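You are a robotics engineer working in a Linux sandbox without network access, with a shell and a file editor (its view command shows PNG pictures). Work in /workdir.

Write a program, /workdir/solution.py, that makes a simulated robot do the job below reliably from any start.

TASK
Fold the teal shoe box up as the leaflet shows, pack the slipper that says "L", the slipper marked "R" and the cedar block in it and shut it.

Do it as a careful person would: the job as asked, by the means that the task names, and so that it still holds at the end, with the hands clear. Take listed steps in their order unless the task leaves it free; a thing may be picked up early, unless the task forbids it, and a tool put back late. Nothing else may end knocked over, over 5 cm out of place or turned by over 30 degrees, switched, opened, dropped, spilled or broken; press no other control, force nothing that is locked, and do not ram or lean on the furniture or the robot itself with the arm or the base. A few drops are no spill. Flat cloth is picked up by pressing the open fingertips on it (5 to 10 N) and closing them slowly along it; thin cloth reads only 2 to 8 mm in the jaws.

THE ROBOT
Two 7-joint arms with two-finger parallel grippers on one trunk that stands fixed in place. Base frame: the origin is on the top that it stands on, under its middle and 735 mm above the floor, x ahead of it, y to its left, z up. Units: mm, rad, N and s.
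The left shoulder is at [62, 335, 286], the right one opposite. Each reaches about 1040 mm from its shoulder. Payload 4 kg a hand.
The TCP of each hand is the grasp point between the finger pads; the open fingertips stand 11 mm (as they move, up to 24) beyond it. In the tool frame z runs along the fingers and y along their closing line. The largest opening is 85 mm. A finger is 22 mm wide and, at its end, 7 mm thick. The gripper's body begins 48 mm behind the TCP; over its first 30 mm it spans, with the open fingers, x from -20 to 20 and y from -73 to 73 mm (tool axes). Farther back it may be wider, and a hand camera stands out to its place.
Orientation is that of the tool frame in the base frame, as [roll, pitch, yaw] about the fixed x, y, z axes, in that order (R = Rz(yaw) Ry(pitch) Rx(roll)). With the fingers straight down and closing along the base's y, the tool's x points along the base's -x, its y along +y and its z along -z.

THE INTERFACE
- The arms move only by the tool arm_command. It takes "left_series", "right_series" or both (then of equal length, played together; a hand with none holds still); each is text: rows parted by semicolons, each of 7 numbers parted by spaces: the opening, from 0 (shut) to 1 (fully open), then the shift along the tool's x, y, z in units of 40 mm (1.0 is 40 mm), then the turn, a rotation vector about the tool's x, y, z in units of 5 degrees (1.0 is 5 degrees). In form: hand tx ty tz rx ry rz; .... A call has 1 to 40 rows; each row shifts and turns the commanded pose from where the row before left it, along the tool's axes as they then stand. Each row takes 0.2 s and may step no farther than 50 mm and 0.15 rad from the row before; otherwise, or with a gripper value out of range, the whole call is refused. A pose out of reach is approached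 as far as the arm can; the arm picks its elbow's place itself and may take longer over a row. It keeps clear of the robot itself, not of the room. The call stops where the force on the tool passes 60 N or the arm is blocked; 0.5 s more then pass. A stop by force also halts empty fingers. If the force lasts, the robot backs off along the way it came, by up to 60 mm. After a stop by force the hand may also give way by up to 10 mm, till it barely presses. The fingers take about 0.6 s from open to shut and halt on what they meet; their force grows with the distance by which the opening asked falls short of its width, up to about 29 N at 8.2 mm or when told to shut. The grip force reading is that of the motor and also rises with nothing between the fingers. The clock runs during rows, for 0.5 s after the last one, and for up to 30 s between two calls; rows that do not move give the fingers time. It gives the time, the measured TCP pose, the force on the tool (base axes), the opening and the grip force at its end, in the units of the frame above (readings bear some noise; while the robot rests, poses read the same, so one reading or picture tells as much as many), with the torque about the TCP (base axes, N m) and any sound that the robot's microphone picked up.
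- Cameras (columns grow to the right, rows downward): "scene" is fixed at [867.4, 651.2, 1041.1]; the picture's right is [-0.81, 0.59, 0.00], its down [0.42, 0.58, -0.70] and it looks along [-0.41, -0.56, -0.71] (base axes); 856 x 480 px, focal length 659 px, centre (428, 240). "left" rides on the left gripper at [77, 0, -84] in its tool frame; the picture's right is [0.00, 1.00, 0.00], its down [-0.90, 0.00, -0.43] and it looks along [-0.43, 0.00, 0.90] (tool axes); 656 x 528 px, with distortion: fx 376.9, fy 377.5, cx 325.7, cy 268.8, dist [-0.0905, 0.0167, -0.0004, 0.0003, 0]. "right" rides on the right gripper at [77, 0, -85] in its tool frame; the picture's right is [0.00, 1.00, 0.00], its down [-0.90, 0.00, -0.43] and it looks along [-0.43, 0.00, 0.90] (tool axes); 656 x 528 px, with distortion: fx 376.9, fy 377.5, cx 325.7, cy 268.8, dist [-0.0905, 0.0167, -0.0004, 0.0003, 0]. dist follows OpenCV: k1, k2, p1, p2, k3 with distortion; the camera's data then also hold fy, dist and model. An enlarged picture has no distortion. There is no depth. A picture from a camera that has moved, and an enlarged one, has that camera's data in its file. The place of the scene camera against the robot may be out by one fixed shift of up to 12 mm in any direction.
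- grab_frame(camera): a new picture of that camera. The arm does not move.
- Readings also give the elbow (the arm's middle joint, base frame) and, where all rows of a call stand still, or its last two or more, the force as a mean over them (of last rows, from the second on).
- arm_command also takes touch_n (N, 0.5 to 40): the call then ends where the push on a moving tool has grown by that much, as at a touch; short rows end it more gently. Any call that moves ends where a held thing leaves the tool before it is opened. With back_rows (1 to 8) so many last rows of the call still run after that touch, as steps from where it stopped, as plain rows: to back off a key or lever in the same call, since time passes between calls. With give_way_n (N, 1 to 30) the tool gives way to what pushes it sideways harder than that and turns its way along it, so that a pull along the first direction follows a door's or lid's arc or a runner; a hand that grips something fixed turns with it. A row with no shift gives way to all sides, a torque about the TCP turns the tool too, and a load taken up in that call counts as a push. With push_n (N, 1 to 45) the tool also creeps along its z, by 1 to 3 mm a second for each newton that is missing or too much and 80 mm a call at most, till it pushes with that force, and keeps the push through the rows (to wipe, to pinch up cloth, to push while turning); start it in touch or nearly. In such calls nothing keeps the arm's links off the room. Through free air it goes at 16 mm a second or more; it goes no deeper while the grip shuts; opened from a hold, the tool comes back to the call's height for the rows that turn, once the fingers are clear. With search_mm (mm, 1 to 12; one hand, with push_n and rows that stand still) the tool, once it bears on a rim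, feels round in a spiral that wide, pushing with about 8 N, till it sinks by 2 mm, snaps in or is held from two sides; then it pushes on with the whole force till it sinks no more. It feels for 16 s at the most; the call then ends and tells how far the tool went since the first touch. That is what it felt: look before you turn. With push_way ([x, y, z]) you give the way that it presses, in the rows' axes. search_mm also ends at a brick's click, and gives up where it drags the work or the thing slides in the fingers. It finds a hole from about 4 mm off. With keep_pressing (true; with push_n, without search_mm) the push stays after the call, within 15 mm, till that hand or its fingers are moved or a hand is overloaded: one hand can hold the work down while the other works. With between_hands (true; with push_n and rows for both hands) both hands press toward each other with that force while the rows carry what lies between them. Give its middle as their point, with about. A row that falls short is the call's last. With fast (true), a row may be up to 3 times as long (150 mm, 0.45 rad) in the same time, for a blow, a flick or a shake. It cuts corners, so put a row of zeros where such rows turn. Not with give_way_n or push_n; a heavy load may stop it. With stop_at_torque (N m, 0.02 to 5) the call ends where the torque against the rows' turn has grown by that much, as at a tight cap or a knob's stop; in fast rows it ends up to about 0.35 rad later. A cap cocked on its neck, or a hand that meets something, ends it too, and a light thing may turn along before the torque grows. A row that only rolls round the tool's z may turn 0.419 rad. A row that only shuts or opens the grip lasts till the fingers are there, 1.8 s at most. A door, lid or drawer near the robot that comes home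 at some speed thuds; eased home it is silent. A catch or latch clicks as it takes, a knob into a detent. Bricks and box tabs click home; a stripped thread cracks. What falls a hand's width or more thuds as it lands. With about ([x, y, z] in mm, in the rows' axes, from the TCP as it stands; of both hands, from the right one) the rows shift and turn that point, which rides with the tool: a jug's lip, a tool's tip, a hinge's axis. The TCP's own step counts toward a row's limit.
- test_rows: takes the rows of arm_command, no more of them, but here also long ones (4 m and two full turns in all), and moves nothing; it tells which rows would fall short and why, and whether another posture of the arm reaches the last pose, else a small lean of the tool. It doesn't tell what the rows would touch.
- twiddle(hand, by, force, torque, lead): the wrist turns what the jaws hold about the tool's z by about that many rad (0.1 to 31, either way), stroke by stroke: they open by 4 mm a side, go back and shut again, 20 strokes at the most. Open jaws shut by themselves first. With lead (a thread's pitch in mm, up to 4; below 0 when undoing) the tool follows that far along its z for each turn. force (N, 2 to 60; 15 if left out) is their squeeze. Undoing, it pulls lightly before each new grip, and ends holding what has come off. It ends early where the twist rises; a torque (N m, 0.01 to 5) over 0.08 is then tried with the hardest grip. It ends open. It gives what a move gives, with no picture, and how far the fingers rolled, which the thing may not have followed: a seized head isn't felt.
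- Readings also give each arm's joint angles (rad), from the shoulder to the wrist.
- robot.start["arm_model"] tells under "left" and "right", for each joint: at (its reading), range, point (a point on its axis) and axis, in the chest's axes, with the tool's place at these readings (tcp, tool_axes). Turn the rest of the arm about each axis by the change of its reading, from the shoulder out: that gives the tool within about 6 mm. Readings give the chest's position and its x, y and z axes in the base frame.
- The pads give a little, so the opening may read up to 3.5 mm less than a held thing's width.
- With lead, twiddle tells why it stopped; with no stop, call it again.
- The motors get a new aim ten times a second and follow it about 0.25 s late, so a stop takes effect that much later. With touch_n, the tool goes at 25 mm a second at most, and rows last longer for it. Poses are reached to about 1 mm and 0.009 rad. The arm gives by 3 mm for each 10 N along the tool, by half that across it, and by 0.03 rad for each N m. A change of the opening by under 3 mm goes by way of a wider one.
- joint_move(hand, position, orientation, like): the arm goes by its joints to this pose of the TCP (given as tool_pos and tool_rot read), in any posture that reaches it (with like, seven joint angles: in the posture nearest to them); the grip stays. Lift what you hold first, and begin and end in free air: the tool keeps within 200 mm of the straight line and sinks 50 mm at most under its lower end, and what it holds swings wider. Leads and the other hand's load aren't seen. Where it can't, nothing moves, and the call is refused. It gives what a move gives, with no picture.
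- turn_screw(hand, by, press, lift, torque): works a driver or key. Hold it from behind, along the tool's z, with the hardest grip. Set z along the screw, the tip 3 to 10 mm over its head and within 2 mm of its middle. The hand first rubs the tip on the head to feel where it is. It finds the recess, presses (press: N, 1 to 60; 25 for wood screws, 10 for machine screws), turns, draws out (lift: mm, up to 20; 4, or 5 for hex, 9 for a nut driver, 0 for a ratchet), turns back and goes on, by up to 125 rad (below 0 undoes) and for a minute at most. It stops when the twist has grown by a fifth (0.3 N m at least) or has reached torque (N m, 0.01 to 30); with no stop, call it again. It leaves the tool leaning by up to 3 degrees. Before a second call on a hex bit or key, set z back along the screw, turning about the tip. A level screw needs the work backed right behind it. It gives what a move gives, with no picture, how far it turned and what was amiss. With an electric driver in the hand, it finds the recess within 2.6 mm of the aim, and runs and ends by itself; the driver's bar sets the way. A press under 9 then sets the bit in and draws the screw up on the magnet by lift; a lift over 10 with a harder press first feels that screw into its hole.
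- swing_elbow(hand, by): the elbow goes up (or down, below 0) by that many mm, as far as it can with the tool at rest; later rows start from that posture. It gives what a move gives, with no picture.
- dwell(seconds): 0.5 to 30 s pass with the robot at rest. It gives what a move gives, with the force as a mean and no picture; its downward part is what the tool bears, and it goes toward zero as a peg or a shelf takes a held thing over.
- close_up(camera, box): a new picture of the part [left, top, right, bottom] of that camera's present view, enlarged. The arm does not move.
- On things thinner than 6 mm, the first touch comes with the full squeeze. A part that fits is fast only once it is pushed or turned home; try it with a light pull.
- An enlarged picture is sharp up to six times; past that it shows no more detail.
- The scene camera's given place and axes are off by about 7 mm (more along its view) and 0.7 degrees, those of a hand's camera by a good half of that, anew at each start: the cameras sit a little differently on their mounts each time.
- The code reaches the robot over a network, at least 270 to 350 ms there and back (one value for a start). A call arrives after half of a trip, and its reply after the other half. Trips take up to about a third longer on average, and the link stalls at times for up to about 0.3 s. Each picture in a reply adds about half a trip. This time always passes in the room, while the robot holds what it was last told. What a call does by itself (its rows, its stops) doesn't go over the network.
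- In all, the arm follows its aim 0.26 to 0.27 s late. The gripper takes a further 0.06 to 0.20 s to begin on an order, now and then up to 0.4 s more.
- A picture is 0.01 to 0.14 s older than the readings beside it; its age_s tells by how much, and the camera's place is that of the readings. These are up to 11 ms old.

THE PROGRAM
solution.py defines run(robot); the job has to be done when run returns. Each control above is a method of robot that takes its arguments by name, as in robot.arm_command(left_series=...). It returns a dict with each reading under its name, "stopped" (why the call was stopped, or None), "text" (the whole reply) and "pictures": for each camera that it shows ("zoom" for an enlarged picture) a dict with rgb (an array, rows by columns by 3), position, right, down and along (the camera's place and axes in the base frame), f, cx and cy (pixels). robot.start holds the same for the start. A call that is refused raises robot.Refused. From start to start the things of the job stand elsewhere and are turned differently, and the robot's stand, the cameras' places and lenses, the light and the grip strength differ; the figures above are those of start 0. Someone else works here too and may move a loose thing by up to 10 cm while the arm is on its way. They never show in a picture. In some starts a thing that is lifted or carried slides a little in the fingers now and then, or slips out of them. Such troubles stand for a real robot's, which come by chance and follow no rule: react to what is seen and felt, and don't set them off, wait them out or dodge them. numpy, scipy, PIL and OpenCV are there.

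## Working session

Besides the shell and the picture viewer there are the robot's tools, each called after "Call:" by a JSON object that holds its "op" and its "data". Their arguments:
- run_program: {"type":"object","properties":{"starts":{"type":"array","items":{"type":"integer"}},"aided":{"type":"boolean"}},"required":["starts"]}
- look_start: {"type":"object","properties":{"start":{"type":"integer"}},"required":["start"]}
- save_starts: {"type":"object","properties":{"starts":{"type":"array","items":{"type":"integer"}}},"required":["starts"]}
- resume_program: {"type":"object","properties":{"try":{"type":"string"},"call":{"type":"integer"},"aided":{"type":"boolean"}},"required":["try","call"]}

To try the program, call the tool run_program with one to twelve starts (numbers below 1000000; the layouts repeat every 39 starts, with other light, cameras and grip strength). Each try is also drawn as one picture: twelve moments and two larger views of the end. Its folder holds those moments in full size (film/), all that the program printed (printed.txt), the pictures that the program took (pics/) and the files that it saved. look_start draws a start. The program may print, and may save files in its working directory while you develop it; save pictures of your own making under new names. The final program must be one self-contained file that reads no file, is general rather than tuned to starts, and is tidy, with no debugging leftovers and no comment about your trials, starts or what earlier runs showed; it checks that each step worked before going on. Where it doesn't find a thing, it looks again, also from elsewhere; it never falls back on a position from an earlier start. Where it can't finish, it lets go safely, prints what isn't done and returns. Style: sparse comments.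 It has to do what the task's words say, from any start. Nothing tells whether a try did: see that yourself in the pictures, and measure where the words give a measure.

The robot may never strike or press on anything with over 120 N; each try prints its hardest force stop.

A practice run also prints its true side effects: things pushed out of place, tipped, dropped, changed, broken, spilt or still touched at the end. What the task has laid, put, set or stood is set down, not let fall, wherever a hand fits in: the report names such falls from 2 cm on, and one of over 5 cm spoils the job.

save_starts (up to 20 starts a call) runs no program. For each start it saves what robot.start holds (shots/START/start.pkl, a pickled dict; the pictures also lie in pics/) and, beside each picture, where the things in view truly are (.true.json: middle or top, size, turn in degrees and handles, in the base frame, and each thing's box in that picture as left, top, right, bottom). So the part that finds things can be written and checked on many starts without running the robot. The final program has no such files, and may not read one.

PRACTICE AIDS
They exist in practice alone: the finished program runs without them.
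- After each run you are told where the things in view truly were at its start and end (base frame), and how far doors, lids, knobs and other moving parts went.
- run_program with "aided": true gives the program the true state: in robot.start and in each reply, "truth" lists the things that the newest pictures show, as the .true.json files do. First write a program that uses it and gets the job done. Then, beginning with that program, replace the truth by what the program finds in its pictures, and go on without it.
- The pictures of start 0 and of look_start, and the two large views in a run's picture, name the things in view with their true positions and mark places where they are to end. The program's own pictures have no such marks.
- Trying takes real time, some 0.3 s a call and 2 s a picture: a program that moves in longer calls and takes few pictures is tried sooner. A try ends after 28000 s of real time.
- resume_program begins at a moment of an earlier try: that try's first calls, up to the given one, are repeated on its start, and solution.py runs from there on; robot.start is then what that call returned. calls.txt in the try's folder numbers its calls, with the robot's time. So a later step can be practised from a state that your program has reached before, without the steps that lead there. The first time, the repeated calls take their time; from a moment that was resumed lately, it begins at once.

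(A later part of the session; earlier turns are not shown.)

Call:
{"op": "run_program", "data": {"starts": [120,123,127,130,134,137,141,144,148,151,153,155], "aided": false}}

```text
start 120: the program ran to its end; ended at 7 s after 7 calls; force stops 0; side effects: none; picture: runs/073_start120/film.png
truly, at the start (base frame, mm): teal shoe box middle [355.0, -311.0, 2.0], turned 89.0 degrees; slipper middle [284.0, 202.0, 25.0], turned 93.0 degrees; teal shoe box inside top [351.0, -311.0, 3.0], turned 89.0 degrees; slipper middle [378.0, 205.0, 25.0], turned 90.0 degrees; cedar block middle [326.0, 338.0, 17.0], turned 6.0 degrees; white work board middle [329.0, 248.0, 4.0], turned 2.0 degrees; teal shoe box front wall middle [465.0, -313.0, 2.0], turned to 0.0 degrees (shut 90.0, open 0.0); teal shoe box right front ear middle [466.0, -174.0, 2.0], turned to -0.0 degrees (shut 90.0, open 0.0); teal shoe box right outer wall middle [357.0, -166.0, 2.0], turned to 0.0 degrees (shut 90.0, open 0.0); teal shoe box right inner wall middle [359.0, -87.0, 2.0], turned to 0.0 degrees (shut 90.0, open 0.0); teal shoe box left front ear middle [462.0, -451.0, 2.0], turned to -0.0 degrees (shut 90.0, open 0.0); teal shoe box right wall top middle [358.0, -126.0, 2.0], turned to 0.0 degrees (shut 90.0, open 0.0); teal shoe box left outer wall middle [352.0, -456.0, 2.0], turned to 0.0 degrees (shut 90.0, open 0.0); teal shoe box back wall middle [244.0, -309.0, 2.0], turned to -0.0 degrees (shut 90.0, open 0.0); teal shoe box right back ear middle [248.0, -170.0, 2.0], turned to 0.0 degrees (shut 90.0, open 0.0); teal shoe box left wall top middle [352.0, -496.0, 2.0], turned to 0.0 degrees (shut 90.0, open 0.0)
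truly, at the end (base frame, mm): teal shoe box middle [355.0, -311.0, 2.0], turned 89.0 degrees; slipper middle [284.0, 202.0, 25.0], turned 93.0 degrees; teal shoe box inside top [351.0, -311.0, 3.0], turned 89.0 degrees; slipper middle [378.0, 205.0, 25.0], turned 90.0 degrees; cedar block middle [326.0, 338.0, 17.0], turned 6.0 degrees; white work board middle [329.0, 248.0, 4.0], turned 2.0 degrees; teal shoe box front wall middle [465.0, -313.0, 2.0], turned to 0.0 degrees (shut 90.0, open 0.0); teal shoe box right front ear middle [466.0, -174.0, 2.0], turned to -0.0 degrees (shut 90.0, open 0.0); teal shoe box right outer wall middle [357.0, -166.0, 2.0], turned to 0.0 degrees (shut 90.0, open 0.0); teal shoe box right inner wall middle [359.0, -87.0, 2.0], turned to 0.0 degrees (shut 90.0, open 0.0); teal shoe box left front ear middle [462.0, -451.0, 2.0], turned to -0.0 degrees (shut 90.0, open 0.0); teal shoe box right wall top middle [358.0, -126.0, 2.0], turned to 0.0 degrees (shut 90.0, open 0.0); teal shoe box left outer wall middle [352.0, -456.0, 2.0], turned to 0.0 degrees (shut 90.0, open 0.0); teal shoe box back wall middle [244.0, -309.0, 2.0], turned to -0.0 degrees (shut 90.0, open 0.0); teal shoe box right back ear middle [248.0, -170.0, 2.0], turned to 0.0 degrees (shut 90.0, open 0.0); teal shoe box left wall top middle [352.0, -496.0, 2.0], turned to 0.0 degrees (shut 90.0, open 0.0)
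truly, parts that move: teal shoe box front wall turns from 90 (shut) to 0 (open) degrees: 0 at the start, 0 to 0 on the way, 0 at the end; teal shoe box right front ear turns from 90 (shut) to 0 (open) degrees: -0 at the start, -0 to -0 on the way, -0 at the end; teal shoe box right outer wall turns from 90 (shut) to 0 (open) degrees: 0 at the start, 0 to 0 on the way, 0 at the end; teal shoe box right inner wall turns from 90 (shut) to 0 (open) degrees: 0 at the start, 0 to 0 on the way, 0 at the end; teal shoe box left front ear turns from 90 (shut) to 0 (open) degrees: -0 at the start, -0 to -0 on the way, -0 at the end; teal shoe box right wall top turns from 90 (shut) to 0 (open) degrees: 0 at the start, 0 to 0 on the way, 0 at the end; teal shoe box left outer wall turns from 90 (shut) to 0 (open) degrees: 0 at the start, 0 to 0 on the way, 0 at the end; teal shoe box back wall turns from 90 (shut) to 0 (open) degrees: -0 at the start, -0 to -0 on the way, -0 at the end
Stopped, as it is out of reach. Not done: turning the blank, front wall, back ears, front ears, inner side walls, outer side walls, back and side walls, slipper L, slipper R, cedar block, tuck flap, shutting the lid.

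start 123: the program ran to its end; ended at 760 s after 322 calls; force stops 0; side effects: none; picture: runs/073_start123/film.png
truly, at the start (base frame, mm): teal shoe box middle [340.0, 126.0, 2.0], turned 91.0 degrees; slipper middle [228.0, 494.0, 25.0], turned 135.0 degrees; teal shoe box inside top [336.0, 126.0, 3.0], turned 91.0 degrees; slipper middle [295.0, 559.0, 25.0], turned 132.0 degrees; cedar block middle [168.0, 624.0, 17.0], turned 48.0 degrees; teal shoe box left outer wall middle [343.0, -19.0, 2.0], turned to 0.0 degrees (shut 90.0, open 0.0); teal shoe box front wall middle [450.0, 129.0, 2.0], turned to 0.0 degrees (shut 90.0, open 0.0); teal shoe box left front ear middle [452.0, -10.0, 2.0], turned to -0.0 degrees (shut 90.0, open 0.0); teal shoe box left wall top middle [344.0, -59.0, 2.0], turned to 0.0 degrees (shut 90.0, open 0.0); teal shoe box back wall middle [229.0, 123.0, 2.0], turned to -0.0 degrees (shut 90.0, open 0.0); teal shoe box left back ear middle [234.0, -15.0, 2.0], turned to 0.0 degrees (shut 90.0, open 0.0); teal shoe box left inner wall middle [345.0, -98.0, 2.0], turned to 0.0 degrees (shut 90.0, open 0.0); teal shoe box right inner wall middle [334.0, 350.0, 2.0], turned to 0.0 degrees (shut 90.0, open 0.0); white work board middle [230.0, 559.0, 4.0], turned 44.0 degrees; teal shoe box right outer wall middle [336.0, 271.0, 2.0], turned to 0.0 degrees (shut 90.0, open 0.0); teal shoe box right wall top middle [335.0, 311.0, 2.0], turned to 0.0 degrees (shut 90.0, open 0.0)
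truly, at the end (base frame, mm): teal shoe box right wall top middle [366.0, 197.0, 74.0], turned to 94.8 degrees (shut 90.0, open 0.0); teal shoe box left wall top middle [332.0, -11.0, 74.0], turned to 94.8 degrees (shut 90.0, open 0.0); teal shoe box right lid wing middle [361.0, 190.0, 44.0], turned to 89.2 degrees (shut 90.0, open 0.0); teal shoe box left lid wing middle [330.0, -3.0, 44.0], turned to 88.7 degrees (shut 90.0, open 0.0); teal shoe box right front ear middle [406.0, 190.0, 37.0], turned to 89.6 degrees (shut 90.0, open 0.0); teal shoe box left front ear middle [372.0, -17.0, 37.0], turned to 89.6 degrees (shut 90.0, open 0.0); teal shoe box right outer wall middle [366.0, 200.0, 38.0], turned to 89.6 degrees (shut 90.0, open 0.0); teal shoe box left outer wall middle [332.0, -14.0, 38.0], turned to 89.7 degrees (shut 90.0, open 0.0); teal shoe box right inner wall middle [365.0, 193.0, 38.0], turned to 84.7 degrees (shut 90.0, open 0.0); teal shoe box left inner wall middle [333.0, -7.0, 38.0], turned to 85.1 degrees (shut 90.0, open 0.0); teal shoe box lid middle [345.0, 94.0, 72.0], turned to 94.1 degrees (shut 90.0, open 0.0); teal shoe box front wall middle [422.0, 81.0, 38.0], turned to 89.4 degrees (shut 90.0, open 0.0); teal shoe box tuck flap middle [417.0, 82.0, 37.0], turned to 85.3 degrees (shut 90.0, open 0.0); teal shoe box back wall middle [275.0, 105.0, 38.0], turned to 87.7 degrees (shut 90.0, open 0.0)
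truly, parts that move: teal shoe box left outer wall turns from 90 (shut) to 0 (open) degrees: 0 at the start, 0 to 90.1 on the way, 89.7 at the end; teal shoe box front wall turns from 90 (shut) to 0 (open) degrees: 0 at the start, 0 to 162 on the way, 89.4 at the end; teal shoe box left front ear turns from 90 (shut) to 0 (open) degrees: -0 at the start, -78.8 to 167.5 on the way, 89.6 at the end; teal shoe box left wall top turns from 90 (shut) to 0 (open) degrees: 0 at the start, 0 to 155.5 on the way, 94.8 at the end; teal shoe box back wall turns from 90 (shut) to 0 (open) degrees: -0 at the start, -0.4 to 90.8 on the way, 87.7 at the end; teal shoe box left back ear turns from 90 (shut) to 0 (open) degrees: 0 at the start, 0 to 170.1 on the way, 89.6 at the end; teal shoe box left inner wall turns from 90 (shut) to 0 (open) degrees: 0 at the start, 0 to 109 on the way, 85.1 at the end; teal shoe box right inner wall turns from 90 (shut) to 0 (open) degrees: 0 at the start, 0 to 106 on the way, 84.7 at the end
The box is folded, packed and shut.

start 127: the program ran to its end; ended at 776 s after 332 calls; force stops 0; side effects: none; picture: runs/073_start127/film.png
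truly, at the start (base frame, mm): teal shoe box middle [273.0, -207.0, 2.0], turned 71.0 degrees; slipper middle [258.0, 275.0, 25.0], turned -21.0 degrees; slipper middle [223.0, 189.0, 25.0], turned -24.0 degrees; cedar block middle [366.0, 181.0, 17.0], turned -108.0 degrees; teal shoe box right front ear middle [423.0, -112.0, 2.0], turned to -0.0 degrees (shut 90.0, open 0.0); teal shoe box front wall middle [377.0, -243.0, 2.0], turned to 0.0 degrees (shut 90.0, open 0.0); white work board middle [282.0, 215.0, 4.0], turned -112.0 degrees; teal shoe box right outer wall middle [322.0, -70.0, 2.0], turned to 0.0 degrees (shut 90.0, open 0.0); teal shoe box left front ear middle [330.0, -374.0, 2.0], turned to -0.0 degrees (shut 90.0, open 0.0); teal shoe box right wall top middle [335.0, -32.0, 2.0], turned to 0.0 degrees (shut 90.0, open 0.0); teal shoe box right inner wall middle [348.0, 5.0, 2.0], turned to 0.0 degrees (shut 90.0, open 0.0); teal shoe box left outer wall middle [225.0, -343.0, 2.0], turned to 0.0 degrees (shut 90.0, open 0.0); teal shoe box right back ear middle [217.0, -39.0, 2.0], turned to 0.0 degrees (shut 90.0, open 0.0); teal shoe box back wall middle [169.0, -170.0, 2.0], turned to -0.0 degrees (shut 90.0, open 0.0); teal shoe box left wall top middle [212.0, -381.0, 2.0], turned to 0.0 degrees (shut 90.0, open 0.0)
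truly, at the end (base frame, mm): teal shoe box left wall top middle [340.0, -196.0, 74.0], turned to 94.7 degrees (shut 90.0, open 0.0); teal shoe box right wall top middle [320.0, 13.0, 74.0], turned to 94.7 degrees (shut 90.0, open 0.0); teal shoe box left lid wing middle [336.0, -189.0, 44.0], turned to 89.0 degrees (shut 90.0, open 0.0); teal shoe box right lid wing middle [318.0, 6.0, 44.0], turned to 88.4 degrees (shut 90.0, open 0.0); teal shoe box right front ear middle [361.0, 17.0, 37.0], turned to 89.6 degrees (shut 90.0, open 0.0); teal shoe box left front ear middle [381.0, -192.0, 37.0], turned to 89.6 degrees (shut 90.0, open 0.0); teal shoe box left outer wall middle [341.0, -199.0, 38.0], turned to 89.6 degrees (shut 90.0, open 0.0); teal shoe box right outer wall middle [320.0, 17.0, 38.0], turned to 89.7 degrees (shut 90.0, open 0.0); teal shoe box left inner wall middle [340.0, -192.0, 38.0], turned to 84.8 degrees (shut 90.0, open 0.0); teal shoe box right inner wall middle [320.0, 10.0, 38.0], turned to 85.5 degrees (shut 90.0, open 0.0); teal shoe box lid middle [326.0, -92.0, 72.0], turned to 93.8 degrees (shut 90.0, open 0.0); teal shoe box front wall middle [404.0, -84.0, 38.0], turned to 89.2 degrees (shut 90.0, open 0.0); teal shoe box tuck flap middle [399.0, -85.0, 37.0], turned to 85.6 degrees (shut 90.0, open 0.0); teal shoe box back wall middle [255.0, -98.0, 38.0], turned to 88.0 degrees (shut 90.0, open 0.0); white work board middle [282.0, 215.0, 4.0], turned -112.0 degrees
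truly, parts that move: teal shoe box right front ear turns from 90 (shut) to 0 (open) degrees: -0 at the start, -78.8 to 167.5 on the way, 89.6 at the end; teal shoe box front wall turns from 90 (shut) to 0 (open) degrees: 0 at the start, 0 to 162.4 on the way, 89.2 at the end; teal shoe box right outer wall turns from 90 (shut) to 0 (open) degrees: 0 at the start, 0 to 90.3 on the way, 89.7 at the end; teal shoe box left front ear turns from 90 (shut) to 0 (open) degrees: -0 at the start, -78.8 to 167.3 on the way, 89.6 at the end; teal shoe box right wall top turns from 90 (shut) to 0 (open) degrees: 0 at the start, 0 to 156.3 on the way, 94.7 at the end; teal shoe box right inner wall turns from 90 (shut) to 0 (open) degrees: 0 at the start, 0 to 100.7 on the way, 85.5 at the end; teal shoe box left outer wall turns from 90 (shut) to 0 (open) degrees: 0 at the start, 0 to 89.9 on the way, 89.6 at the end; teal shoe box right back ear turns from 90 (shut) to 0 (open) degrees: 0 at the start, 0 to 171.7 on the way, 89.6 at the end
The box is folded, packed and shut.

start 130: the program ran to its end; ended at 853 s after 363 calls; force stops 0; side effects: none; picture: runs/073_start130/film.png
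truly, at the start (base frame, mm): teal shoe box middle [281.0, -198.0, 2.0], turned 141.0 degrees; slipper middle [271.0, 176.0, 25.0], turned 110.0 degrees; teal shoe box inside top [278.0, -201.0, 3.0], turned 141.0 degrees; slipper middle [360.0, 206.0, 25.0], turned 107.0 degrees; cedar block middle [272.0, 319.0, 17.0], turned 23.0 degrees; teal shoe box left front ear middle [457.0, -201.0, 2.0], turned to -0.0 degrees (shut 90.0, open 0.0); teal shoe box front wall middle [350.0, -113.0, 2.0], turned to 0.0 degrees (shut 90.0, open 0.0); teal shoe box left outer wall middle [393.0, -290.0, 2.0], turned to 0.0 degrees (shut 90.0, open 0.0); teal shoe box left wall top middle [424.0, -315.0, 2.0], turned to 0.0 degrees (shut 90.0, open 0.0); white work board middle [301.0, 233.0, 4.0], turned 19.0 degrees; teal shoe box left inner wall middle [455.0, -340.0, 2.0], turned to 0.0 degrees (shut 90.0, open 0.0); teal shoe box left back ear middle [319.0, -370.0, 2.0], turned to 0.0 degrees (shut 90.0, open 0.0); teal shoe box back wall middle [211.0, -284.0, 2.0], turned to -0.0 degrees (shut 90.0, open 0.0); teal shoe box right front ear middle [242.0, -26.0, 2.0], turned to -0.0 degrees (shut 90.0, open 0.0); teal shoe box right outer wall middle [168.0, -107.0, 2.0], turned to 0.0 degrees (shut 90.0, open 0.0); teal shoe box right wall top middle [137.0, -82.0, 2.0], turned to 0.0 degrees (shut 90.0, open 0.0)
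truly, at the end (base frame, mm): teal shoe box right wall top middle [323.0, 31.0, 74.0], turned to 94.8 degrees (shut 90.0, open 0.0); teal shoe box left wall top middle [342.0, -179.0, 74.0], turned to 94.8 degrees (shut 90.0, open 0.0); teal shoe box right lid wing middle [320.0, 23.0, 44.0], turned to 89.2 degrees (shut 90.0, open 0.0); teal shoe box left lid wing middle [338.0, -172.0, 44.0], turned to 88.6 degrees (shut 90.0, open 0.0); teal shoe box right front ear middle [363.0, 34.0, 37.0], turned to 89.6 degrees (shut 90.0, open 0.0); teal shoe box left front ear middle [382.0, -175.0, 37.0], turned to 89.6 degrees (shut 90.0, open 0.0); teal shoe box right outer wall middle [323.0, 34.0, 38.0], turned to 89.6 degrees (shut 90.0, open 0.0); teal shoe box left outer wall middle [342.0, -182.0, 38.0], turned to 89.7 degrees (shut 90.0, open 0.0); teal shoe box right inner wall middle [323.0, 27.0, 38.0], turned to 84.7 degrees (shut 90.0, open 0.0); teal shoe box left inner wall middle [341.0, -175.0, 38.0], turned to 85.2 degrees (shut 90.0, open 0.0); teal shoe box lid middle [328.0, -74.0, 72.0], turned to 93.8 degrees (shut 90.0, open 0.0); teal shoe box front wall middle [406.0, -68.0, 38.0], turned to 89.8 degrees (shut 90.0, open 0.0); teal shoe box tuck flap middle [401.0, -68.0, 37.0], turned to 85.6 degrees (shut 90.0, open 0.0); teal shoe box back wall middle [257.0, -81.0, 38.0], turned to 88.0 degrees (shut 90.0, open 0.0); white work board middle [301.0, 233.0, 4.0], turned 19.0 degrees
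truly, parts that move: teal shoe box left front ear turns from 90 (shut) to 0 (open) degrees: -0 at the start, -78.8 to 167.3 on the way, 89.6 at the end; teal shoe box front wall turns from 90 (shut) to 0 (open) degrees: 0 at the start, 0 to 162.3 on the way, 89.8 at the end; teal shoe box left outer wall turns from 90 (shut) to 0 (open) degrees: 0 at the start, 0 to 89.9 on the way, 89.7 at the end; teal shoe box left wall top turns from 90 (shut) to 0 (open) degrees: 0 at the start, 0 to 156.4 on the way, 94.8 at the end; teal shoe box left inner wall turns from 90 (shut) to 0 (open) degrees: 0 at the start, 0 to 102.3 on the way, 85.2 at the end; teal shoe box left back ear turns from 90 (shut) to 0 (open) degrees: 0 at the start, 0 to 170 on the way, 89.6 at the end; teal shoe box back wall turns from 90 (shut) to 0 (open) degrees: -0 at the start, -0.4 to 91.8 on the way, 88 at the end; teal shoe box right front ear turns from 90 (shut) to 0 (open) degrees: -0 at the start, -78.8 to 167.2 on the way, 89.6 at the end
slipper R: it slipped out of the fingers
The box is folded, packed and shut.

start 134: the program ran to its end; ended at 947 s after 399 calls; force stops 0; side effects: none; picture: runs/073_start134/film.png
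truly, at the start (base frame, mm): teal shoe box middle [198.0, 70.0, 2.0], turned 101.0 degrees; slipper middle [126.0, 545.0, 25.0], turned 67.0 degrees; teal shoe box inside top [194.0, 69.0, 3.0], turned 101.0 degrees; slipper middle [211.0, 507.0, 25.0], turned 64.0 degrees; cedar block middle [223.0, 649.0, 17.0], turned -20.0 degrees; teal shoe box front wall middle [306.0, 91.0, 2.0], turned to 0.0 degrees (shut 90.0, open 0.0); teal shoe box left front ear middle [332.0, -45.0, 2.0], turned to -0.0 degrees (shut 90.0, open 0.0); white work board middle [187.0, 567.0, 4.0], turned -24.0 degrees; teal shoe box right front ear middle [278.0, 227.0, 2.0], turned to -0.0 degrees (shut 90.0, open 0.0); teal shoe box left outer wall middle [226.0, -72.0, 2.0], turned to 0.0 degrees (shut 90.0, open 0.0); teal shoe box left wall top middle [234.0, -111.0, 2.0], turned to 0.0 degrees (shut 90.0, open 0.0); teal shoe box right outer wall middle [170.0, 212.0, 2.0], turned to 0.0 degrees (shut 90.0, open 0.0); teal shoe box left inner wall middle [241.0, -150.0, 2.0], turned to 0.0 degrees (shut 90.0, open 0.0); teal shoe box right wall top middle [162.0, 251.0, 2.0], turned to 0.0 degrees (shut 90.0, open 0.0)
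truly, at the end (base frame, mm): teal shoe box right wall top middle [255.0, 72.0, 74.0], turned to 94.7 degrees (shut 90.0, open 0.0); teal shoe box right lid wing middle [254.0, 64.0, 44.0], turned to 88.2 degrees (shut 90.0, open 0.0); teal shoe box right outer wall middle [255.0, 75.0, 38.0], turned to 89.7 degrees (shut 90.0, open 0.0); teal shoe box right inner wall middle [256.0, 69.0, 38.0], turned to 85.7 degrees (shut 90.0, open 0.0); teal shoe box lid middle [278.0, -31.0, 72.0], turned to 93.5 degrees (shut 90.0, open 0.0); teal shoe box left wall top middle [307.0, -132.0, 74.0], turned to 94.8 degrees (shut 90.0, open 0.0); teal shoe box front wall middle [353.0, -12.0, 38.0], turned to 89.8 degrees (shut 90.0, open 0.0); teal shoe box tuck flap middle [349.0, -13.0, 37.0], turned to 85.9 degrees (shut 90.0, open 0.0); teal shoe box left lid wing middle [303.0, -126.0, 44.0], turned to 88.4 degrees (shut 90.0, open 0.0); teal shoe box left inner wall middle [306.0, -129.0, 38.0], turned to 85.4 degrees (shut 90.0, open 0.0); teal shoe box left outer wall middle [308.0, -135.0, 38.0], turned to 89.7 degrees (shut 90.0, open 0.0); teal shoe box left front ear middle [346.0, -122.0, 37.0], turned to 89.6 degrees (shut 90.0, open 0.0); teal shoe box back wall middle [209.0, -49.0, 38.0], turned to 88.3 degrees (shut 90.0, open 0.0)
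truly, parts that move: teal shoe box front wall turns from 90 (shut) to 0 (open) degrees: 0 at the start, 0 to 162.5 on the way, 89.8 at the end; teal shoe box left front ear turns from 90 (shut) to 0 (open) degrees: -0 at the start, -78.8 to 167.6 on the way, 89.6 at the end; teal shoe box right front ear turns from 90 (shut) to 0 (open) degrees: -0 at the start, -78.8 to 167.4 on the way, 89.6 at the end; teal shoe box left outer wall turns from 90 (shut) to 0 (open) degrees: 0 at the start, 0 to 90.3 on the way, 89.7 at the end; teal shoe box left wall top turns from 90 (shut) to 0 (open) degrees: 0 at the start, 0 to 156 on the way, 94.8 at the end; teal shoe box right outer wall turns from 90 (shut) to 0 (open) degrees: 0 at the start, 0 to 90.3 on the way, 89.7 at the end; teal shoe box left inner wall turns from 90 (shut) to 0 (open) degrees: 0 at the start, 0 to 101.8 on the way, 85.4 at the end; teal shoe box right wall top turns from 90 (shut) to 0 (open) degrees: 0 at the start, 0 to 155.8 on the way, 94.7 at the end
The box is folded, packed and shut.

start 137: the program ran to its end; ended at 774 s after 331 calls; force stops 0; side effects: none; picture: runs/073_start137/film.png
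truly, at the start (base frame, mm): teal shoe box middle [246.0, -138.0, 2.0], turned 109.0 degrees; slipper middle [306.0, 341.0, 25.0], turned -71.0 degrees; teal shoe box inside top [242.0, -140.0, 3.0], turned 109.0 degrees; slipper middle [217.0, 312.0, 25.0], turned -74.0 degrees; cedar block middle [304.0, 198.0, 17.0], turned -158.0 degrees; teal shoe box front wall middle [351.0, -103.0, 2.0], turned to 0.0 degrees (shut 90.0, open 0.0); teal shoe box right front ear middle [305.0, 28.0, 2.0], turned to -0.0 degrees (shut 90.0, open 0.0); teal shoe box right outer wall middle [200.0, -1.0, 2.0], turned to 0.0 degrees (shut 90.0, open 0.0); teal shoe box right wall top middle [187.0, 37.0, 2.0], turned to 0.0 degrees (shut 90.0, open 0.0); teal shoe box left front ear middle [394.0, -235.0, 2.0], turned to -0.0 degrees (shut 90.0, open 0.0); teal shoe box right inner wall middle [175.0, 74.0, 2.0], turned to 0.0 degrees (shut 90.0, open 0.0); white work board middle [276.0, 284.0, 4.0], turned -162.0 degrees; teal shoe box left outer wall middle [292.0, -276.0, 2.0], turned to 0.0 degrees (shut 90.0, open 0.0); teal shoe box back wall middle [141.0, -174.0, 2.0], turned to -0.0 degrees (shut 90.0, open 0.0); teal shoe box right back ear middle [98.0, -42.0, 2.0], turned to 0.0 degrees (shut 90.0, open 0.0); teal shoe box left wall top middle [305.0, -314.0, 2.0], turned to 0.0 degrees (shut 90.0, open 0.0)
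truly, at the end (base frame, mm): teal shoe box right wall top middle [328.0, 12.0, 74.0], turned to 94.7 degrees (shut 90.0, open 0.0); teal shoe box left wall top middle [361.0, -196.0, 74.0], turned to 94.7 degrees (shut 90.0, open 0.0); teal shoe box right lid wing middle [327.0, 5.0, 44.0], turned to 88.5 degrees (shut 90.0, open 0.0); teal shoe box left lid wing middle [357.0, -188.0, 44.0], turned to 89.2 degrees (shut 90.0, open 0.0); teal shoe box left front ear middle [401.0, -189.0, 37.0], turned to 89.6 degrees (shut 90.0, open 0.0); teal shoe box right front ear middle [368.0, 19.0, 37.0], turned to 89.6 degrees (shut 90.0, open 0.0); teal shoe box right outer wall middle [327.0, 16.0, 38.0], turned to 89.7 degrees (shut 90.0, open 0.0); teal shoe box left outer wall middle [361.0, -199.0, 38.0], turned to 89.6 degrees (shut 90.0, open 0.0); teal shoe box right inner wall middle [328.0, 9.0, 38.0], turned to 85.4 degrees (shut 90.0, open 0.0); teal shoe box left inner wall middle [360.0, -192.0, 38.0], turned to 84.7 degrees (shut 90.0, open 0.0); teal shoe box lid middle [341.0, -92.0, 72.0], turned to 92.9 degrees (shut 90.0, open 0.0); teal shoe box front wall middle [418.0, -80.0, 38.0], turned to 89.3 degrees (shut 90.0, open 0.0); teal shoe box tuck flap middle [414.0, -81.0, 37.0], turned to 86.5 degrees (shut 90.0, open 0.0); teal shoe box back wall middle [271.0, -103.0, 38.0], turned to 88.9 degrees (shut 90.0, open 0.0); white work board middle [278.0, 284.0, 4.0], turned -161.0 degrees
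truly, parts that move: teal shoe box front wall turns from 90 (shut) to 0 (open) degrees: 0 at the start, 0 to 162.2 on the way, 89.3 at the end; teal shoe box right front ear turns from 90 (shut) to 0 (open) degrees: -0 at the start, -78.8 to 167.6 on the way, 89.6 at the end; teal shoe box right outer wall turns from 90 (shut) to 0 (open) degrees: 0 at the start, 0 to 90.1 on the way, 89.7 at the end; teal shoe box right wall top turns from 90 (shut) to 0 (open) degrees: 0 at the start, 0 to 155.7 on the way, 94.7 at the end; teal shoe box left front ear turns from 90 (shut) to 0 (open) degrees: -0 at the start, -78.8 to 167.6 on the way, 89.6 at the end; teal shoe box right inner wall turns from 90 (shut) to 0 (open) degrees: 0 at the start, 0 to 99.9 on the way, 85.4 at the end; teal shoe box left outer wall turns from 90 (shut) to 0 (open) degrees: 0 at the start, 0 to 89.9 on the way, 89.6 at the end; teal shoe box back wall turns from 90 (shut) to 0 (open) degrees: -0 at the start, -0.4 to 91.8 on the way, 88.9 at the end
The box is folded, packed and shut.

start 141: the program ran to its end; ended at 804 s after 353 calls; force stops 0; side effects: none; picture: runs/073_start141/film.png
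truly, at the start (base frame, mm): teal shoe box middle [286.0, 60.0, 2.0], turned 70.0 degrees; slipper middle [219.0, 488.0, 25.0], turned 116.0 degrees; teal shoe box inside top [282.0, 61.0, 3.0], turned 70.0 degrees; slipper middle [303.0, 528.0, 25.0], turned 113.0 degrees; cedar block middle [203.0, 630.0, 17.0], turned 29.0 degrees; teal shoe box front wall middle [390.0, 23.0, 2.0], turned to 0.0 degrees (shut 90.0, open 0.0); teal shoe box left front ear middle [342.0, -108.0, 2.0], turned to -0.0 degrees (shut 90.0, open 0.0); teal shoe box right front ear middle [436.0, 153.0, 2.0], turned to -0.0 degrees (shut 90.0, open 0.0); teal shoe box left outer wall middle [237.0, -77.0, 2.0], turned to 0.0 degrees (shut 90.0, open 0.0); white work board middle [242.0, 548.0, 4.0], turned 25.0 degrees; teal shoe box left wall top middle [224.0, -114.0, 2.0], turned to 0.0 degrees (shut 90.0, open 0.0); teal shoe box right outer wall middle [335.0, 196.0, 2.0], turned to 0.0 degrees (shut 90.0, open 0.0); teal shoe box back wall middle [182.0, 97.0, 2.0], turned to -0.0 degrees (shut 90.0, open 0.0); teal shoe box left inner wall middle [210.0, -151.0, 2.0], turned to 0.0 degrees (shut 90.0, open 0.0); teal shoe box right wall top middle [348.0, 234.0, 2.0], turned to 0.0 degrees (shut 90.0, open 0.0); teal shoe box left back ear middle [136.0, -34.0, 2.0], turned to 0.0 degrees (shut 90.0, open 0.0)
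truly, at the end (base frame, mm): teal shoe box middle [350.0, 89.0, 2.0], turned 81.0 degrees; teal shoe box left wall top middle [334.0, -15.0, 74.0], turned to 94.6 degrees (shut 90.0, open 0.0); teal shoe box right wall top middle [366.0, 193.0, 74.0], turned to 94.7 degrees (shut 90.0, open 0.0); teal shoe box left lid wing middle [333.0, -7.0, 44.0], turned to 88.9 degrees (shut 90.0, open 0.0); teal shoe box right lid wing middle [362.0, 185.0, 44.0], turned to 89.2 degrees (shut 90.0, open 0.0); teal shoe box left front ear middle [375.0, -22.0, 38.0], turned to 89.6 degrees (shut 90.0, open 0.0); teal shoe box right front ear middle [407.0, 186.0, 38.0], turned to 89.6 degrees (shut 90.0, open 0.0); teal shoe box left outer wall middle [334.0, -19.0, 38.0], turned to 89.6 degrees (shut 90.0, open 0.0); teal shoe box right outer wall middle [367.0, 196.0, 38.0], turned to 89.6 degrees (shut 90.0, open 0.0); teal shoe box left inner wall middle [335.0, -12.0, 38.0], turned to 85.1 degrees (shut 90.0, open 0.0); teal shoe box right inner wall middle [366.0, 189.0, 38.0], turned to 84.7 degrees (shut 90.0, open 0.0); teal shoe box lid middle [347.0, 89.0, 72.0], turned to 93.5 degrees (shut 90.0, open 0.0); teal shoe box front wall middle [425.0, 77.0, 38.0], turned to 88.1 degrees (shut 90.0, open 0.0); teal shoe box tuck flap middle [419.0, 78.0, 37.0], turned to 85.9 degrees (shut 90.0, open 0.0); teal shoe box back wall middle [276.0, 100.0, 38.0], turned to 88.3 degrees (shut 90.0, open 0.0)
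truly, parts that move: teal shoe box front wall turns from 90 (shut) to 0 (open) degrees: 0 at the start, 0 to 162.2 on the way, 88.1 at the end; teal shoe box left front ear turns from 90 (shut) to 0 (open) degrees: -0 at the start, -78.8 to 166.6 on the way, 89.6 at the end; teal shoe box right front ear turns from 90 (shut) to 0 (open) degrees: -0 at the start, -78.9 to 167.6 on the way, 89.6 at the end; teal shoe box left outer wall turns from 90 (shut) to 0 (open) degrees: 0 at the start, 0 to 90.3 on the way, 89.6 at the end; teal shoe box left wall top turns from 90 (shut) to 0 (open) degrees: 0 at the start, 0 to 155.4 on the way, 94.6 at the end; teal shoe box right outer wall turns from 90 (shut) to 0 (open) degrees: 0 at the start, 0 to 90 on the way, 89.6 at the end; teal shoe box back wall turns from 90 (shut) to 0 (open) degrees: -0 at the start, -0.3 to 91 on the way, 88.3 at the end; teal shoe box left inner wall turns from 90 (shut) to 0 (open) degrees: 0 at the start, 0 to 106 on the way, 85.1 at the end
cedar block: it is not between the fingers
The box is folded, packed and shut.

start 144: the program ran to its end; ended at 759 s after 347 calls; force stops 0; side effects: none; picture: runs/073_start144/film.png
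truly, at the start (base frame, mm): teal shoe box middle [326.0, -142.0, 2.0], turned 84.0 degrees; slipper middle [327.0, 270.0, 25.0], turned 174.0 degrees; teal shoe box inside top [322.0, -141.0, 3.0], turned 84.0 degrees; slipper middle [339.0, 363.0, 25.0], turned 171.0 degrees; cedar block middle [199.0, 333.0, 17.0], turned 87.0 degrees; teal shoe box right front ear middle [449.0, -14.0, 2.0], turned to -0.0 degrees (shut 90.0, open 0.0); white work board middle [288.0, 322.0, 4.0], turned 83.0 degrees; teal shoe box front wall middle [436.0, -152.0, 2.0], turned to 0.0 degrees (shut 90.0, open 0.0); teal shoe box right outer wall middle [340.0, 3.0, 2.0], turned to 0.0 degrees (shut 90.0, open 0.0); teal shoe box right wall top middle [344.0, 42.0, 2.0], turned to 0.0 degrees (shut 90.0, open 0.0); teal shoe box right inner wall middle [348.0, 81.0, 2.0], turned to 0.0 degrees (shut 90.0, open 0.0); teal shoe box left front ear middle [422.0, -290.0, 2.0], turned to -0.0 degrees (shut 90.0, open 0.0); teal shoe box right back ear middle [231.0, 7.0, 2.0], turned to 0.0 degrees (shut 90.0, open 0.0); teal shoe box back wall middle [216.0, -131.0, 2.0], turned to -0.0 degrees (shut 90.0, open 0.0); teal shoe box left outer wall middle [313.0, -286.0, 2.0], turned to 0.0 degrees (shut 90.0, open 0.0); teal shoe box left wall top middle [309.0, -326.0, 2.0], turned to 0.0 degrees (shut 90.0, open 0.0)
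truly, at the end (base frame, mm): teal shoe box right wall top middle [326.0, 17.0, 74.0], turned to 94.7 degrees (shut 90.0, open 0.0); teal shoe box left wall top middle [365.0, -190.0, 74.0], turned to 94.8 degrees (shut 90.0, open 0.0); teal shoe box right lid wing middle [324.0, 8.0, 44.0], turned to 89.2 degrees (shut 90.0, open 0.0); teal shoe box left lid wing middle [360.0, -184.0, 44.0], turned to 88.4 degrees (shut 90.0, open 0.0); teal shoe box right front ear middle [367.0, 24.0, 37.0], turned to 89.6 degrees (shut 90.0, open 0.0); teal shoe box left front ear middle [405.0, -183.0, 37.0], turned to 89.6 degrees (shut 90.0, open 0.0); teal shoe box right outer wall middle [326.0, 20.0, 38.0], turned to 89.6 degrees (shut 90.0, open 0.0); teal shoe box left outer wall middle [365.0, -194.0, 38.0], turned to 89.7 degrees (shut 90.0, open 0.0); teal shoe box right inner wall middle [327.0, 13.0, 38.0], turned to 84.7 degrees (shut 90.0, open 0.0); teal shoe box left inner wall middle [364.0, -187.0, 38.0], turned to 85.3 degrees (shut 90.0, open 0.0); teal shoe box lid middle [341.0, -88.0, 72.0], turned to 94.0 degrees (shut 90.0, open 0.0); teal shoe box front wall middle [419.0, -73.0, 38.0], turned to 88.9 degrees (shut 90.0, open 0.0); teal shoe box tuck flap middle [414.0, -74.0, 37.0], turned to 85.3 degrees (shut 90.0, open 0.0); teal shoe box back wall middle [271.0, -100.0, 38.0], turned to 87.7 degrees (shut 90.0, open 0.0); white work board middle [288.0, 322.0, 4.0], turned 83.0 degrees
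truly, parts that move: teal shoe box right front ear turns from 90 (shut) to 0 (open) degrees: -0 at the start, -78.8 to 167.1 on the way, 89.6 at the end; teal shoe box front wall turns from 90 (shut) to 0 (open) degrees: 0 at the start, 0 to 162.2 on the way, 88.9 at the end; teal shoe box right outer wall turns from 90 (shut) to 0 (open) degrees: 0 at the start, -0.1 to 90.2 on the way, 89.6 at the end; teal shoe box right wall top turns from 90 (shut) to 0 (open) degrees: 0 at the start, 0 to 156.2 on the way, 94.7 at the end; teal shoe box right inner wall turns from 90 (shut) to 0 (open) degrees: 0 at the start, 0 to 107.9 on the way, 84.7 at the end; teal shoe box left front ear turns from 90 (shut) to 0 (open) degrees: -0 at the start, -78.8 to 167.5 on the way, 89.6 at the end; teal shoe box right back ear turns from 90 (shut) to 0 (open) degrees: 0 at the start, 0 to 171.4 on the way, 89.6 at the end; teal shoe box back wall turns from 90 (shut) to 0 (open) degrees: -0 at the start, -0.2 to 91.4 on the way, 87.7 at the end
slipper L: it slipped out of the fingers
The box is folded, packed and shut.

start 148: the program ran to its end; ended at 899 s after 384 calls; force stops 0; side effects: none; picture: runs/073_start148/film.png
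truly, at the start (base frame, mm): teal shoe box middle [377.0, -202.0, 2.0], turned 76.0 degrees; slipper middle [192.0, 148.0, 25.0], turned 82.0 degrees; teal shoe box inside top [373.0, -201.0, 3.0], turned 76.0 degrees; slipper middle [284.0, 134.0, 25.0], turned 79.0 degrees; cedar block middle [258.0, 274.0, 17.0], turned -5.0 degrees; teal shoe box front wall middle [484.0, -229.0, 2.0], turned to 0.0 degrees (shut 90.0, open 0.0); teal shoe box back wall middle [269.0, -176.0, 2.0], turned to -0.0 degrees (shut 90.0, open 0.0); teal shoe box left outer wall middle [342.0, -343.0, 2.0], turned to 0.0 degrees (shut 90.0, open 0.0); teal shoe box right outer wall middle [411.0, -61.0, 2.0], turned to 0.0 degrees (shut 90.0, open 0.0); teal shoe box left front ear middle [450.0, -363.0, 2.0], turned to -0.0 degrees (shut 90.0, open 0.0); teal shoe box right front ear middle [516.0, -94.0, 2.0], turned to -0.0 degrees (shut 90.0, open 0.0); teal shoe box right inner wall middle [430.0, 15.0, 2.0], turned to 0.0 degrees (shut 90.0, open 0.0); teal shoe box left wall top middle [333.0, -382.0, 2.0], turned to 0.0 degrees (shut 90.0, open 0.0); teal shoe box right wall top middle [421.0, -23.0, 2.0], turned to 0.0 degrees (shut 90.0, open 0.0); teal shoe box left back ear middle [238.0, -311.0, 2.0], turned to 0.0 degrees (shut 90.0, open 0.0); teal shoe box right back ear middle [304.0, -42.0, 2.0], turned to 0.0 degrees (shut 90.0, open 0.0)
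truly, at the end (base frame, mm): teal shoe box left wall top middle [343.0, -228.0, 74.0], turned to 94.8 degrees (shut 90.0, open 0.0); teal shoe box right wall top middle [325.0, -19.0, 74.0], turned to 94.7 degrees (shut 90.0, open 0.0); teal shoe box left lid wing middle [340.0, -221.0, 44.0], turned to 88.3 degrees (shut 90.0, open 0.0); teal shoe box right lid wing middle [323.0, -26.0, 44.0], turned to 88.5 degrees (shut 90.0, open 0.0); teal shoe box left front ear middle [383.0, -225.0, 37.0], turned to 89.6 degrees (shut 90.0, open 0.0); teal shoe box left outer wall middle [344.0, -231.0, 38.0], turned to 89.7 degrees (shut 90.0, open 0.0); teal shoe box right front ear middle [365.0, -15.0, 37.0], turned to 89.6 degrees (shut 90.0, open 0.0); teal shoe box right outer wall middle [325.0, -15.0, 38.0], turned to 89.7 degrees (shut 90.0, open 0.0); teal shoe box left inner wall middle [343.0, -225.0, 38.0], turned to 85.4 degrees (shut 90.0, open 0.0); teal shoe box right inner wall middle [325.0, -22.0, 38.0], turned to 85.4 degrees (shut 90.0, open 0.0); teal shoe box lid middle [331.0, -124.0, 72.0], turned to 93.1 degrees (shut 90.0, open 0.0); teal shoe box front wall middle [408.0, -117.0, 38.0], turned to 89.8 degrees (shut 90.0, open 0.0); teal shoe box tuck flap middle [404.0, -117.0, 37.0], turned to 86.3 degrees (shut 90.0, open 0.0); teal shoe box back wall middle [260.0, -130.0, 38.0], turned to 88.7 degrees (shut 90.0, open 0.0); white work board middle [245.0, 185.0, 4.0], turned -9.0 degrees
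truly, parts that move: teal shoe box front wall turns from 90 (shut) to 0 (open) degrees: 0 at the start, 0 to 162.2 on the way, 89.8 at the end; teal shoe box back wall turns from 90 (shut) to 0 (open) degrees: -0 at the start, -0.2 to 91.8 on the way, 88.7 at the end; teal shoe box left outer wall turns from 90 (shut) to 0 (open) degrees: 0 at the start, 0 to 90 on the way, 89.7 at the end; teal shoe box right outer wall turns from 90 (shut) to 0 (open) degrees: 0 at the start, 0 to 90.1 on the way, 89.7 at the end; teal shoe box left front ear turns from 90 (shut) to 0 (open) degrees: -0 at the start, -78.8 to 166.4 on the way, 89.6 at the end; teal shoe box right front ear turns from 90 (shut) to 0 (open) degrees: -0 at the start, -78.8 to 167.8 on the way, 89.6 at the end; teal shoe box right inner wall turns from 90 (shut) to 0 (open) degrees: 0 at the start, 0 to 102.1 on the way, 85.4 at the end; teal shoe box left wall top turns from 90 (shut) to 0 (open) degrees: 0 at the start, 0 to 155.8 on the way, 94.8 at the end
slipper R: a hand met something on its way down
The box is folded, packed and shut.

start 151: the program ran to its end; ended at 821 s after 341 calls; force stops 0; side effects: none; picture: runs/073_start151/film.png
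truly, at the start (base frame, mm): teal shoe box middle [331.0, -258.0, 2.0], turned 118.0 degrees; slipper middle [351.0, 246.0, 25.0], turned -85.0 degrees; teal shoe box inside top [328.0, -260.0, 3.0], turned 118.0 degrees; slipper middle [258.0, 240.0, 25.0], turned -88.0 degrees; cedar block middle [313.0, 108.0, 17.0], turned -172.0 degrees; teal shoe box left front ear middle [493.0, -329.0, 2.0], turned to -0.0 degrees (shut 90.0, open 0.0); white work board middle [308.0, 198.0, 4.0], turned -176.0 degrees; teal shoe box front wall middle [429.0, -206.0, 2.0], turned to 0.0 degrees (shut 90.0, open 0.0); teal shoe box left outer wall middle [399.0, -386.0, 2.0], turned to 0.0 degrees (shut 90.0, open 0.0); teal shoe box left wall top middle [418.0, -421.0, 2.0], turned to 0.0 degrees (shut 90.0, open 0.0); teal shoe box left inner wall middle [436.0, -456.0, 2.0], turned to 0.0 degrees (shut 90.0, open 0.0); teal shoe box left back ear middle [299.0, -431.0, 2.0], turned to 0.0 degrees (shut 90.0, open 0.0); teal shoe box right front ear middle [363.0, -84.0, 2.0], turned to -0.0 degrees (shut 90.0, open 0.0); teal shoe box back wall middle [233.0, -309.0, 2.0], turned to -0.0 degrees (shut 90.0, open 0.0); teal shoe box right outer wall middle [263.0, -130.0, 2.0], turned to 0.0 degrees (shut 90.0, open 0.0); teal shoe box right inner wall middle [226.0, -60.0, 2.0], turned to 0.0 degrees (shut 90.0, open 0.0)
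truly, at the end (base frame, mm): teal shoe box right wall top middle [323.0, -13.0, 74.0], turned to 94.7 degrees (shut 90.0, open 0.0); teal shoe box left wall top middle [344.0, -222.0, 74.0], turned to 94.7 degrees (shut 90.0, open 0.0); teal shoe box right lid wing middle [321.0, -21.0, 44.0], turned to 89.1 degrees (shut 90.0, open 0.0); teal shoe box left lid wing middle [339.0, -215.0, 44.0], turned to 89.1 degrees (shut 90.0, open 0.0); teal shoe box right front ear middle [363.0, -9.0, 37.0], turned to 89.6 degrees (shut 90.0, open 0.0); teal shoe box left front ear middle [384.0, -218.0, 37.0], turned to 89.6 degrees (shut 90.0, open 0.0); teal shoe box right outer wall middle [323.0, -9.0, 38.0], turned to 89.6 degrees (shut 90.0, open 0.0); teal shoe box left outer wall middle [344.0, -225.0, 38.0], turned to 89.6 degrees (shut 90.0, open 0.0); teal shoe box right inner wall middle [324.0, -16.0, 38.0], turned to 84.8 degrees (shut 90.0, open 0.0); teal shoe box left inner wall middle [343.0, -218.0, 38.0], turned to 84.8 degrees (shut 90.0, open 0.0); teal shoe box lid middle [329.0, -118.0, 72.0], turned to 93.7 degrees (shut 90.0, open 0.0); teal shoe box front wall middle [407.0, -110.0, 38.0], turned to 89.6 degrees (shut 90.0, open 0.0); teal shoe box tuck flap middle [403.0, -111.0, 37.0], turned to 85.7 degrees (shut 90.0, open 0.0); teal shoe box back wall middle [259.0, -125.0, 38.0], turned to 88.1 degrees (shut 90.0, open 0.0); white work board middle [308.0, 198.0, 4.0], turned -176.0 degrees
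truly, parts that move: teal shoe box left front ear turns from 90 (shut) to 0 (open) degrees: -0 at the start, -78.8 to 168 on the way, 89.6 at the end; teal shoe box front wall turns from 90 (shut) to 0 (open) degrees: 0 at the start, 0 to 162 on the way, 89.6 at the end; teal shoe box left outer wall turns from 90 (shut) to 0 (open) degrees: 0 at the start, 0 to 89.9 on the way, 89.6 at the end; teal shoe box left wall top turns from 90 (shut) to 0 (open) degrees: 0 at the start, 0 to 155.9 on the way, 94.7 at the end; teal shoe box left inner wall turns from 90 (shut) to 0 (open) degrees: 0 at the start, 0 to 101.2 on the way, 84.8 at the end; teal shoe box left back ear turns from 90 (shut) to 0 (open) degrees: 0 at the start, 0 to 170 on the way, 89.6 at the end; teal shoe box right front ear turns from 90 (shut) to 0 (open) degrees: -0 at the start, -78.8 to 165.3 on the way, 89.6 at the end; teal shoe box back wall turns from 90 (shut) to 0 (open) degrees: -0 at the start, -0.2 to 91.8 on the way, 88.1 at the end
The box is folded, packed and shut.

start 153: the program ran to its end; ended at 969 s after 419 calls; force stops 0; side effects: none; picture: runs/073_start153/film.png
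truly, at the start (base frame, mm): teal shoe box middle [154.0, 124.0, 2.0], turned -80.0 degrees; slipper middle [285.0, -304.0, 25.0], turned -80.0 degrees; teal shoe box inside top [158.0, 125.0, 3.0], turned -80.0 degrees; slipper middle [193.0, -318.0, 25.0], turned -83.0 degrees; cedar block middle [259.0, -445.0, 17.0], turned -167.0 degrees; teal shoe box right lid wing middle [393.0, 38.0, 2.0], turned to 0.0 degrees (shut 90.0, open 0.0); teal shoe box right back ear middle [285.0, 6.0, 2.0], turned to 0.0 degrees (shut 90.0, open 0.0); teal shoe box right wall top middle [185.0, -58.0, 2.0], turned to 0.0 degrees (shut 90.0, open 0.0); teal shoe box right inner wall middle [192.0, -97.0, 2.0], turned to 0.0 degrees (shut 90.0, open 0.0); box leaflet middle [636.0, 53.0, 133.0], turned -93.0 degrees; teal shoe box right outer wall middle [179.0, -19.0, 2.0], turned to 0.0 degrees (shut 90.0, open 0.0); teal shoe box lid middle [370.0, 161.0, 2.0], turned to 0.0 degrees (shut 90.0, open 0.0); teal shoe box back wall middle [263.0, 143.0, 2.0], turned to -0.0 degrees (shut 90.0, open 0.0); teal shoe box tuck flap middle [474.0, 179.0, 2.0], turned to -0.0 degrees (shut 90.0, open 0.0); white work board middle [246.0, -356.0, 4.0], turned -171.0 degrees; teal shoe box right front ear middle [70.0, -31.0, 2.0], turned to -0.0 degrees (shut 90.0, open 0.0)
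truly, at the end (base frame, mm): teal shoe box left wall top middle [313.0, -108.0, 74.0], turned to 94.8 degrees (shut 90.0, open 0.0); teal shoe box right wall top middle [312.0, 102.0, 74.0], turned to 94.7 degrees (shut 90.0, open 0.0); teal shoe box left lid wing middle [310.0, -101.0, 44.0], turned to 89.2 degrees (shut 90.0, open 0.0); teal shoe box right lid wing middle [309.0, 94.0, 44.0], turned to 89.0 degrees (shut 90.0, open 0.0); teal shoe box left front ear middle [354.0, -108.0, 37.0], turned to 89.6 degrees (shut 90.0, open 0.0); teal shoe box left outer wall middle [313.0, -112.0, 38.0], turned to 89.6 degrees (shut 90.0, open 0.0); teal shoe box right front ear middle [352.0, 102.0, 37.0], turned to 89.6 degrees (shut 90.0, open 0.0); teal shoe box right outer wall middle [312.0, 105.0, 38.0], turned to 89.7 degrees (shut 90.0, open 0.0); teal shoe box left inner wall middle [313.0, -105.0, 38.0], turned to 84.7 degrees (shut 90.0, open 0.0); teal shoe box right inner wall middle [312.0, 98.0, 38.0], turned to 84.9 degrees (shut 90.0, open 0.0); teal shoe box lid middle [309.0, -3.0, 72.0], turned to 93.8 degrees (shut 90.0, open 0.0); teal shoe box front wall middle [387.0, -3.0, 38.0], turned to 89.6 degrees (shut 90.0, open 0.0); teal shoe box tuck flap middle [382.0, -3.0, 37.0], turned to 85.6 degrees (shut 90.0, open 0.0); teal shoe box back wall middle [237.0, -4.0, 38.0], turned to 88.0 degrees (shut 90.0, open 0.0); box leaflet middle [636.0, 53.0, 133.0], turned -93.0 degrees; white work board middle [246.0, -356.0, 4.0], turned -171.0 degrees
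truly, parts that move: teal shoe box right lid wing turns from 90 (shut) to 0 (open) degrees: 0 at the start, -1.4 to 93.8 on the way, 89 at the end; teal shoe box right back ear turns from 90 (shut) to 0 (open) degrees: 0 at the start, 0 to 169.3 on the way, 89.6 at the end; teal shoe box right wall top turns from 90 (shut) to 0 (open) degrees: 0 at the start, 0 to 155.9 on the way, 94.7 at the end; teal shoe box right inner wall turns from 90 (shut) to 0 (open) degrees: 0 at the start, 0 to 109.7 on the way, 84.9 at the end; teal shoe box right outer wall turns from 90 (shut) to 0 (open) degrees: 0 at the start, 0 to 90.2 on the way, 89.7 at the end; teal shoe box lid turns from 90 (shut) to 0 (open) degrees: 0 at the start, -19.8 to 93.8 on the way, 93.8 at the end; teal shoe box back wall turns from 90 (shut) to 0 (open) degrees: -0 at the start, -0.3 to 91 on the way, 88 at the end; teal shoe box tuck flap turns from 90 (shut) to 0 (open) degrees: -0 at the start, -0 to 109.2 on the way, 85.6 at the end
The box is folded, packed and shut.

start 155: the program ran to its end; ended at 854 s after 378 calls; force stops 0; side effects: none; picture: runs/073_start155/film.png
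truly, at the start (base frame, mm): teal shoe box middle [231.0, 127.0, 2.0], turned 70.0 degrees; slipper middle [189.0, 602.0, 25.0], turned -16.0 degrees; teal shoe box inside top [227.0, 128.0, 3.0], turned 70.0 degrees; slipper middle [162.0, 513.0, 25.0], turned -19.0 degrees; cedar block middle [304.0, 517.0, 17.0], turned -103.0 degrees; teal shoe box front wall middle [335.0, 89.0, 2.0], turned to 0.0 degrees (shut 90.0, open 0.0); teal shoe box left front ear middle [287.0, -41.0, 2.0], turned to -0.0 degrees (shut 90.0, open 0.0); teal shoe box left outer wall middle [182.0, -10.0, 2.0], turned to 0.0 degrees (shut 90.0, open 0.0); teal shoe box right front ear middle [381.0, 220.0, 2.0], turned to -0.0 degrees (shut 90.0, open 0.0); teal shoe box left wall top middle [169.0, -47.0, 2.0], turned to 0.0 degrees (shut 90.0, open 0.0); teal shoe box left inner wall middle [155.0, -84.0, 2.0], turned to 0.0 degrees (shut 90.0, open 0.0); teal shoe box right outer wall middle [280.0, 263.0, 2.0], turned to 0.0 degrees (shut 90.0, open 0.0); white work board middle [218.0, 544.0, 4.0], turned -107.0 degrees; teal shoe box back wall middle [127.0, 164.0, 2.0], turned to -0.0 degrees (shut 90.0, open 0.0); teal shoe box left back ear middle [82.0, 33.0, 2.0], turned to 0.0 degrees (shut 90.0, open 0.0); teal shoe box right wall top middle [294.0, 300.0, 2.0], turned to 0.0 degrees (shut 90.0, open 0.0)
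truly, at the end (base frame, mm): teal shoe box right wall top middle [303.0, 57.0, 74.0], turned to 94.6 degrees (shut 90.0, open 0.0); teal shoe box right lid wing middle [300.0, 49.0, 44.0], turned to 89.0 degrees (shut 90.0, open 0.0); teal shoe box right front ear middle [343.0, 64.0, 37.0], turned to 89.6 degrees (shut 90.0, open 0.0); teal shoe box right outer wall middle [302.0, 60.0, 38.0], turned to 89.7 degrees (shut 90.0, open 0.0); teal shoe box right inner wall middle [303.0, 53.0, 38.0], turned to 85.0 degrees (shut 90.0, open 0.0); teal shoe box lid middle [316.0, -47.0, 72.0], turned to 94.1 degrees (shut 90.0, open 0.0); teal shoe box left wall top middle [338.0, -150.0, 74.0], turned to 94.8 degrees (shut 90.0, open 0.0); teal shoe box front wall middle [394.0, -34.0, 38.0], turned to 89.5 degrees (shut 90.0, open 0.0); teal shoe box tuck flap middle [389.0, -35.0, 37.0], turned to 85.2 degrees (shut 90.0, open 0.0); teal shoe box left lid wing middle [333.0, -144.0, 44.0], turned to 88.5 degrees (shut 90.0, open 0.0); teal shoe box left inner wall middle [337.0, -147.0, 38.0], turned to 85.3 degrees (shut 90.0, open 0.0); teal shoe box left outer wall middle [338.0, -154.0, 38.0], turned to 89.7 degrees (shut 90.0, open 0.0); teal shoe box left front ear middle [378.0, -144.0, 37.0], turned to 89.6 degrees (shut 90.0, open 0.0); teal shoe box back wall middle [246.0, -59.0, 38.0], turned to 87.7 degrees (shut 90.0, open 0.0)
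truly, parts that move: teal shoe box front wall turns from 90 (shut) to 0 (open) degrees: 0 at the start, 0 to 162.4 on the way, 89.5 at the end; teal shoe box left front ear turns from 90 (shut) to 0 (open) degrees: -0 at the start, -78.8 to 167.4 on the way, 89.6 at the end; teal shoe box left outer wall turns from 90 (shut) to 0 (open) degrees: 0 at the start, 0 to 90.1 on the way, 89.7 at the end; teal shoe box right front ear turns from 90 (shut) to 0 (open) degrees: -0 at the start, -78.8 to 167.5 on the way, 89.6 at the end; teal shoe box left wall top turns from 90 (shut) to 0 (open) degrees: 0 at the start, 0 to 153.5 on the way, 94.8 at the end; teal shoe box left inner wall turns from 90 (shut) to 0 (open) degrees: 0 at the start, 0 to 102.4 on the way, 85.3 at the end; teal shoe box right outer wall turns from 90 (shut) to 0 (open) degrees: 0 at the start, 0 to 90.3 on the way, 89.7 at the end; teal shoe box back wall turns from 90 (shut) to 0 (open) degrees: -0 at the start, -0.3 to 91.2 on the way, 87.7 at the end
The box is folded, packed and shut.
```

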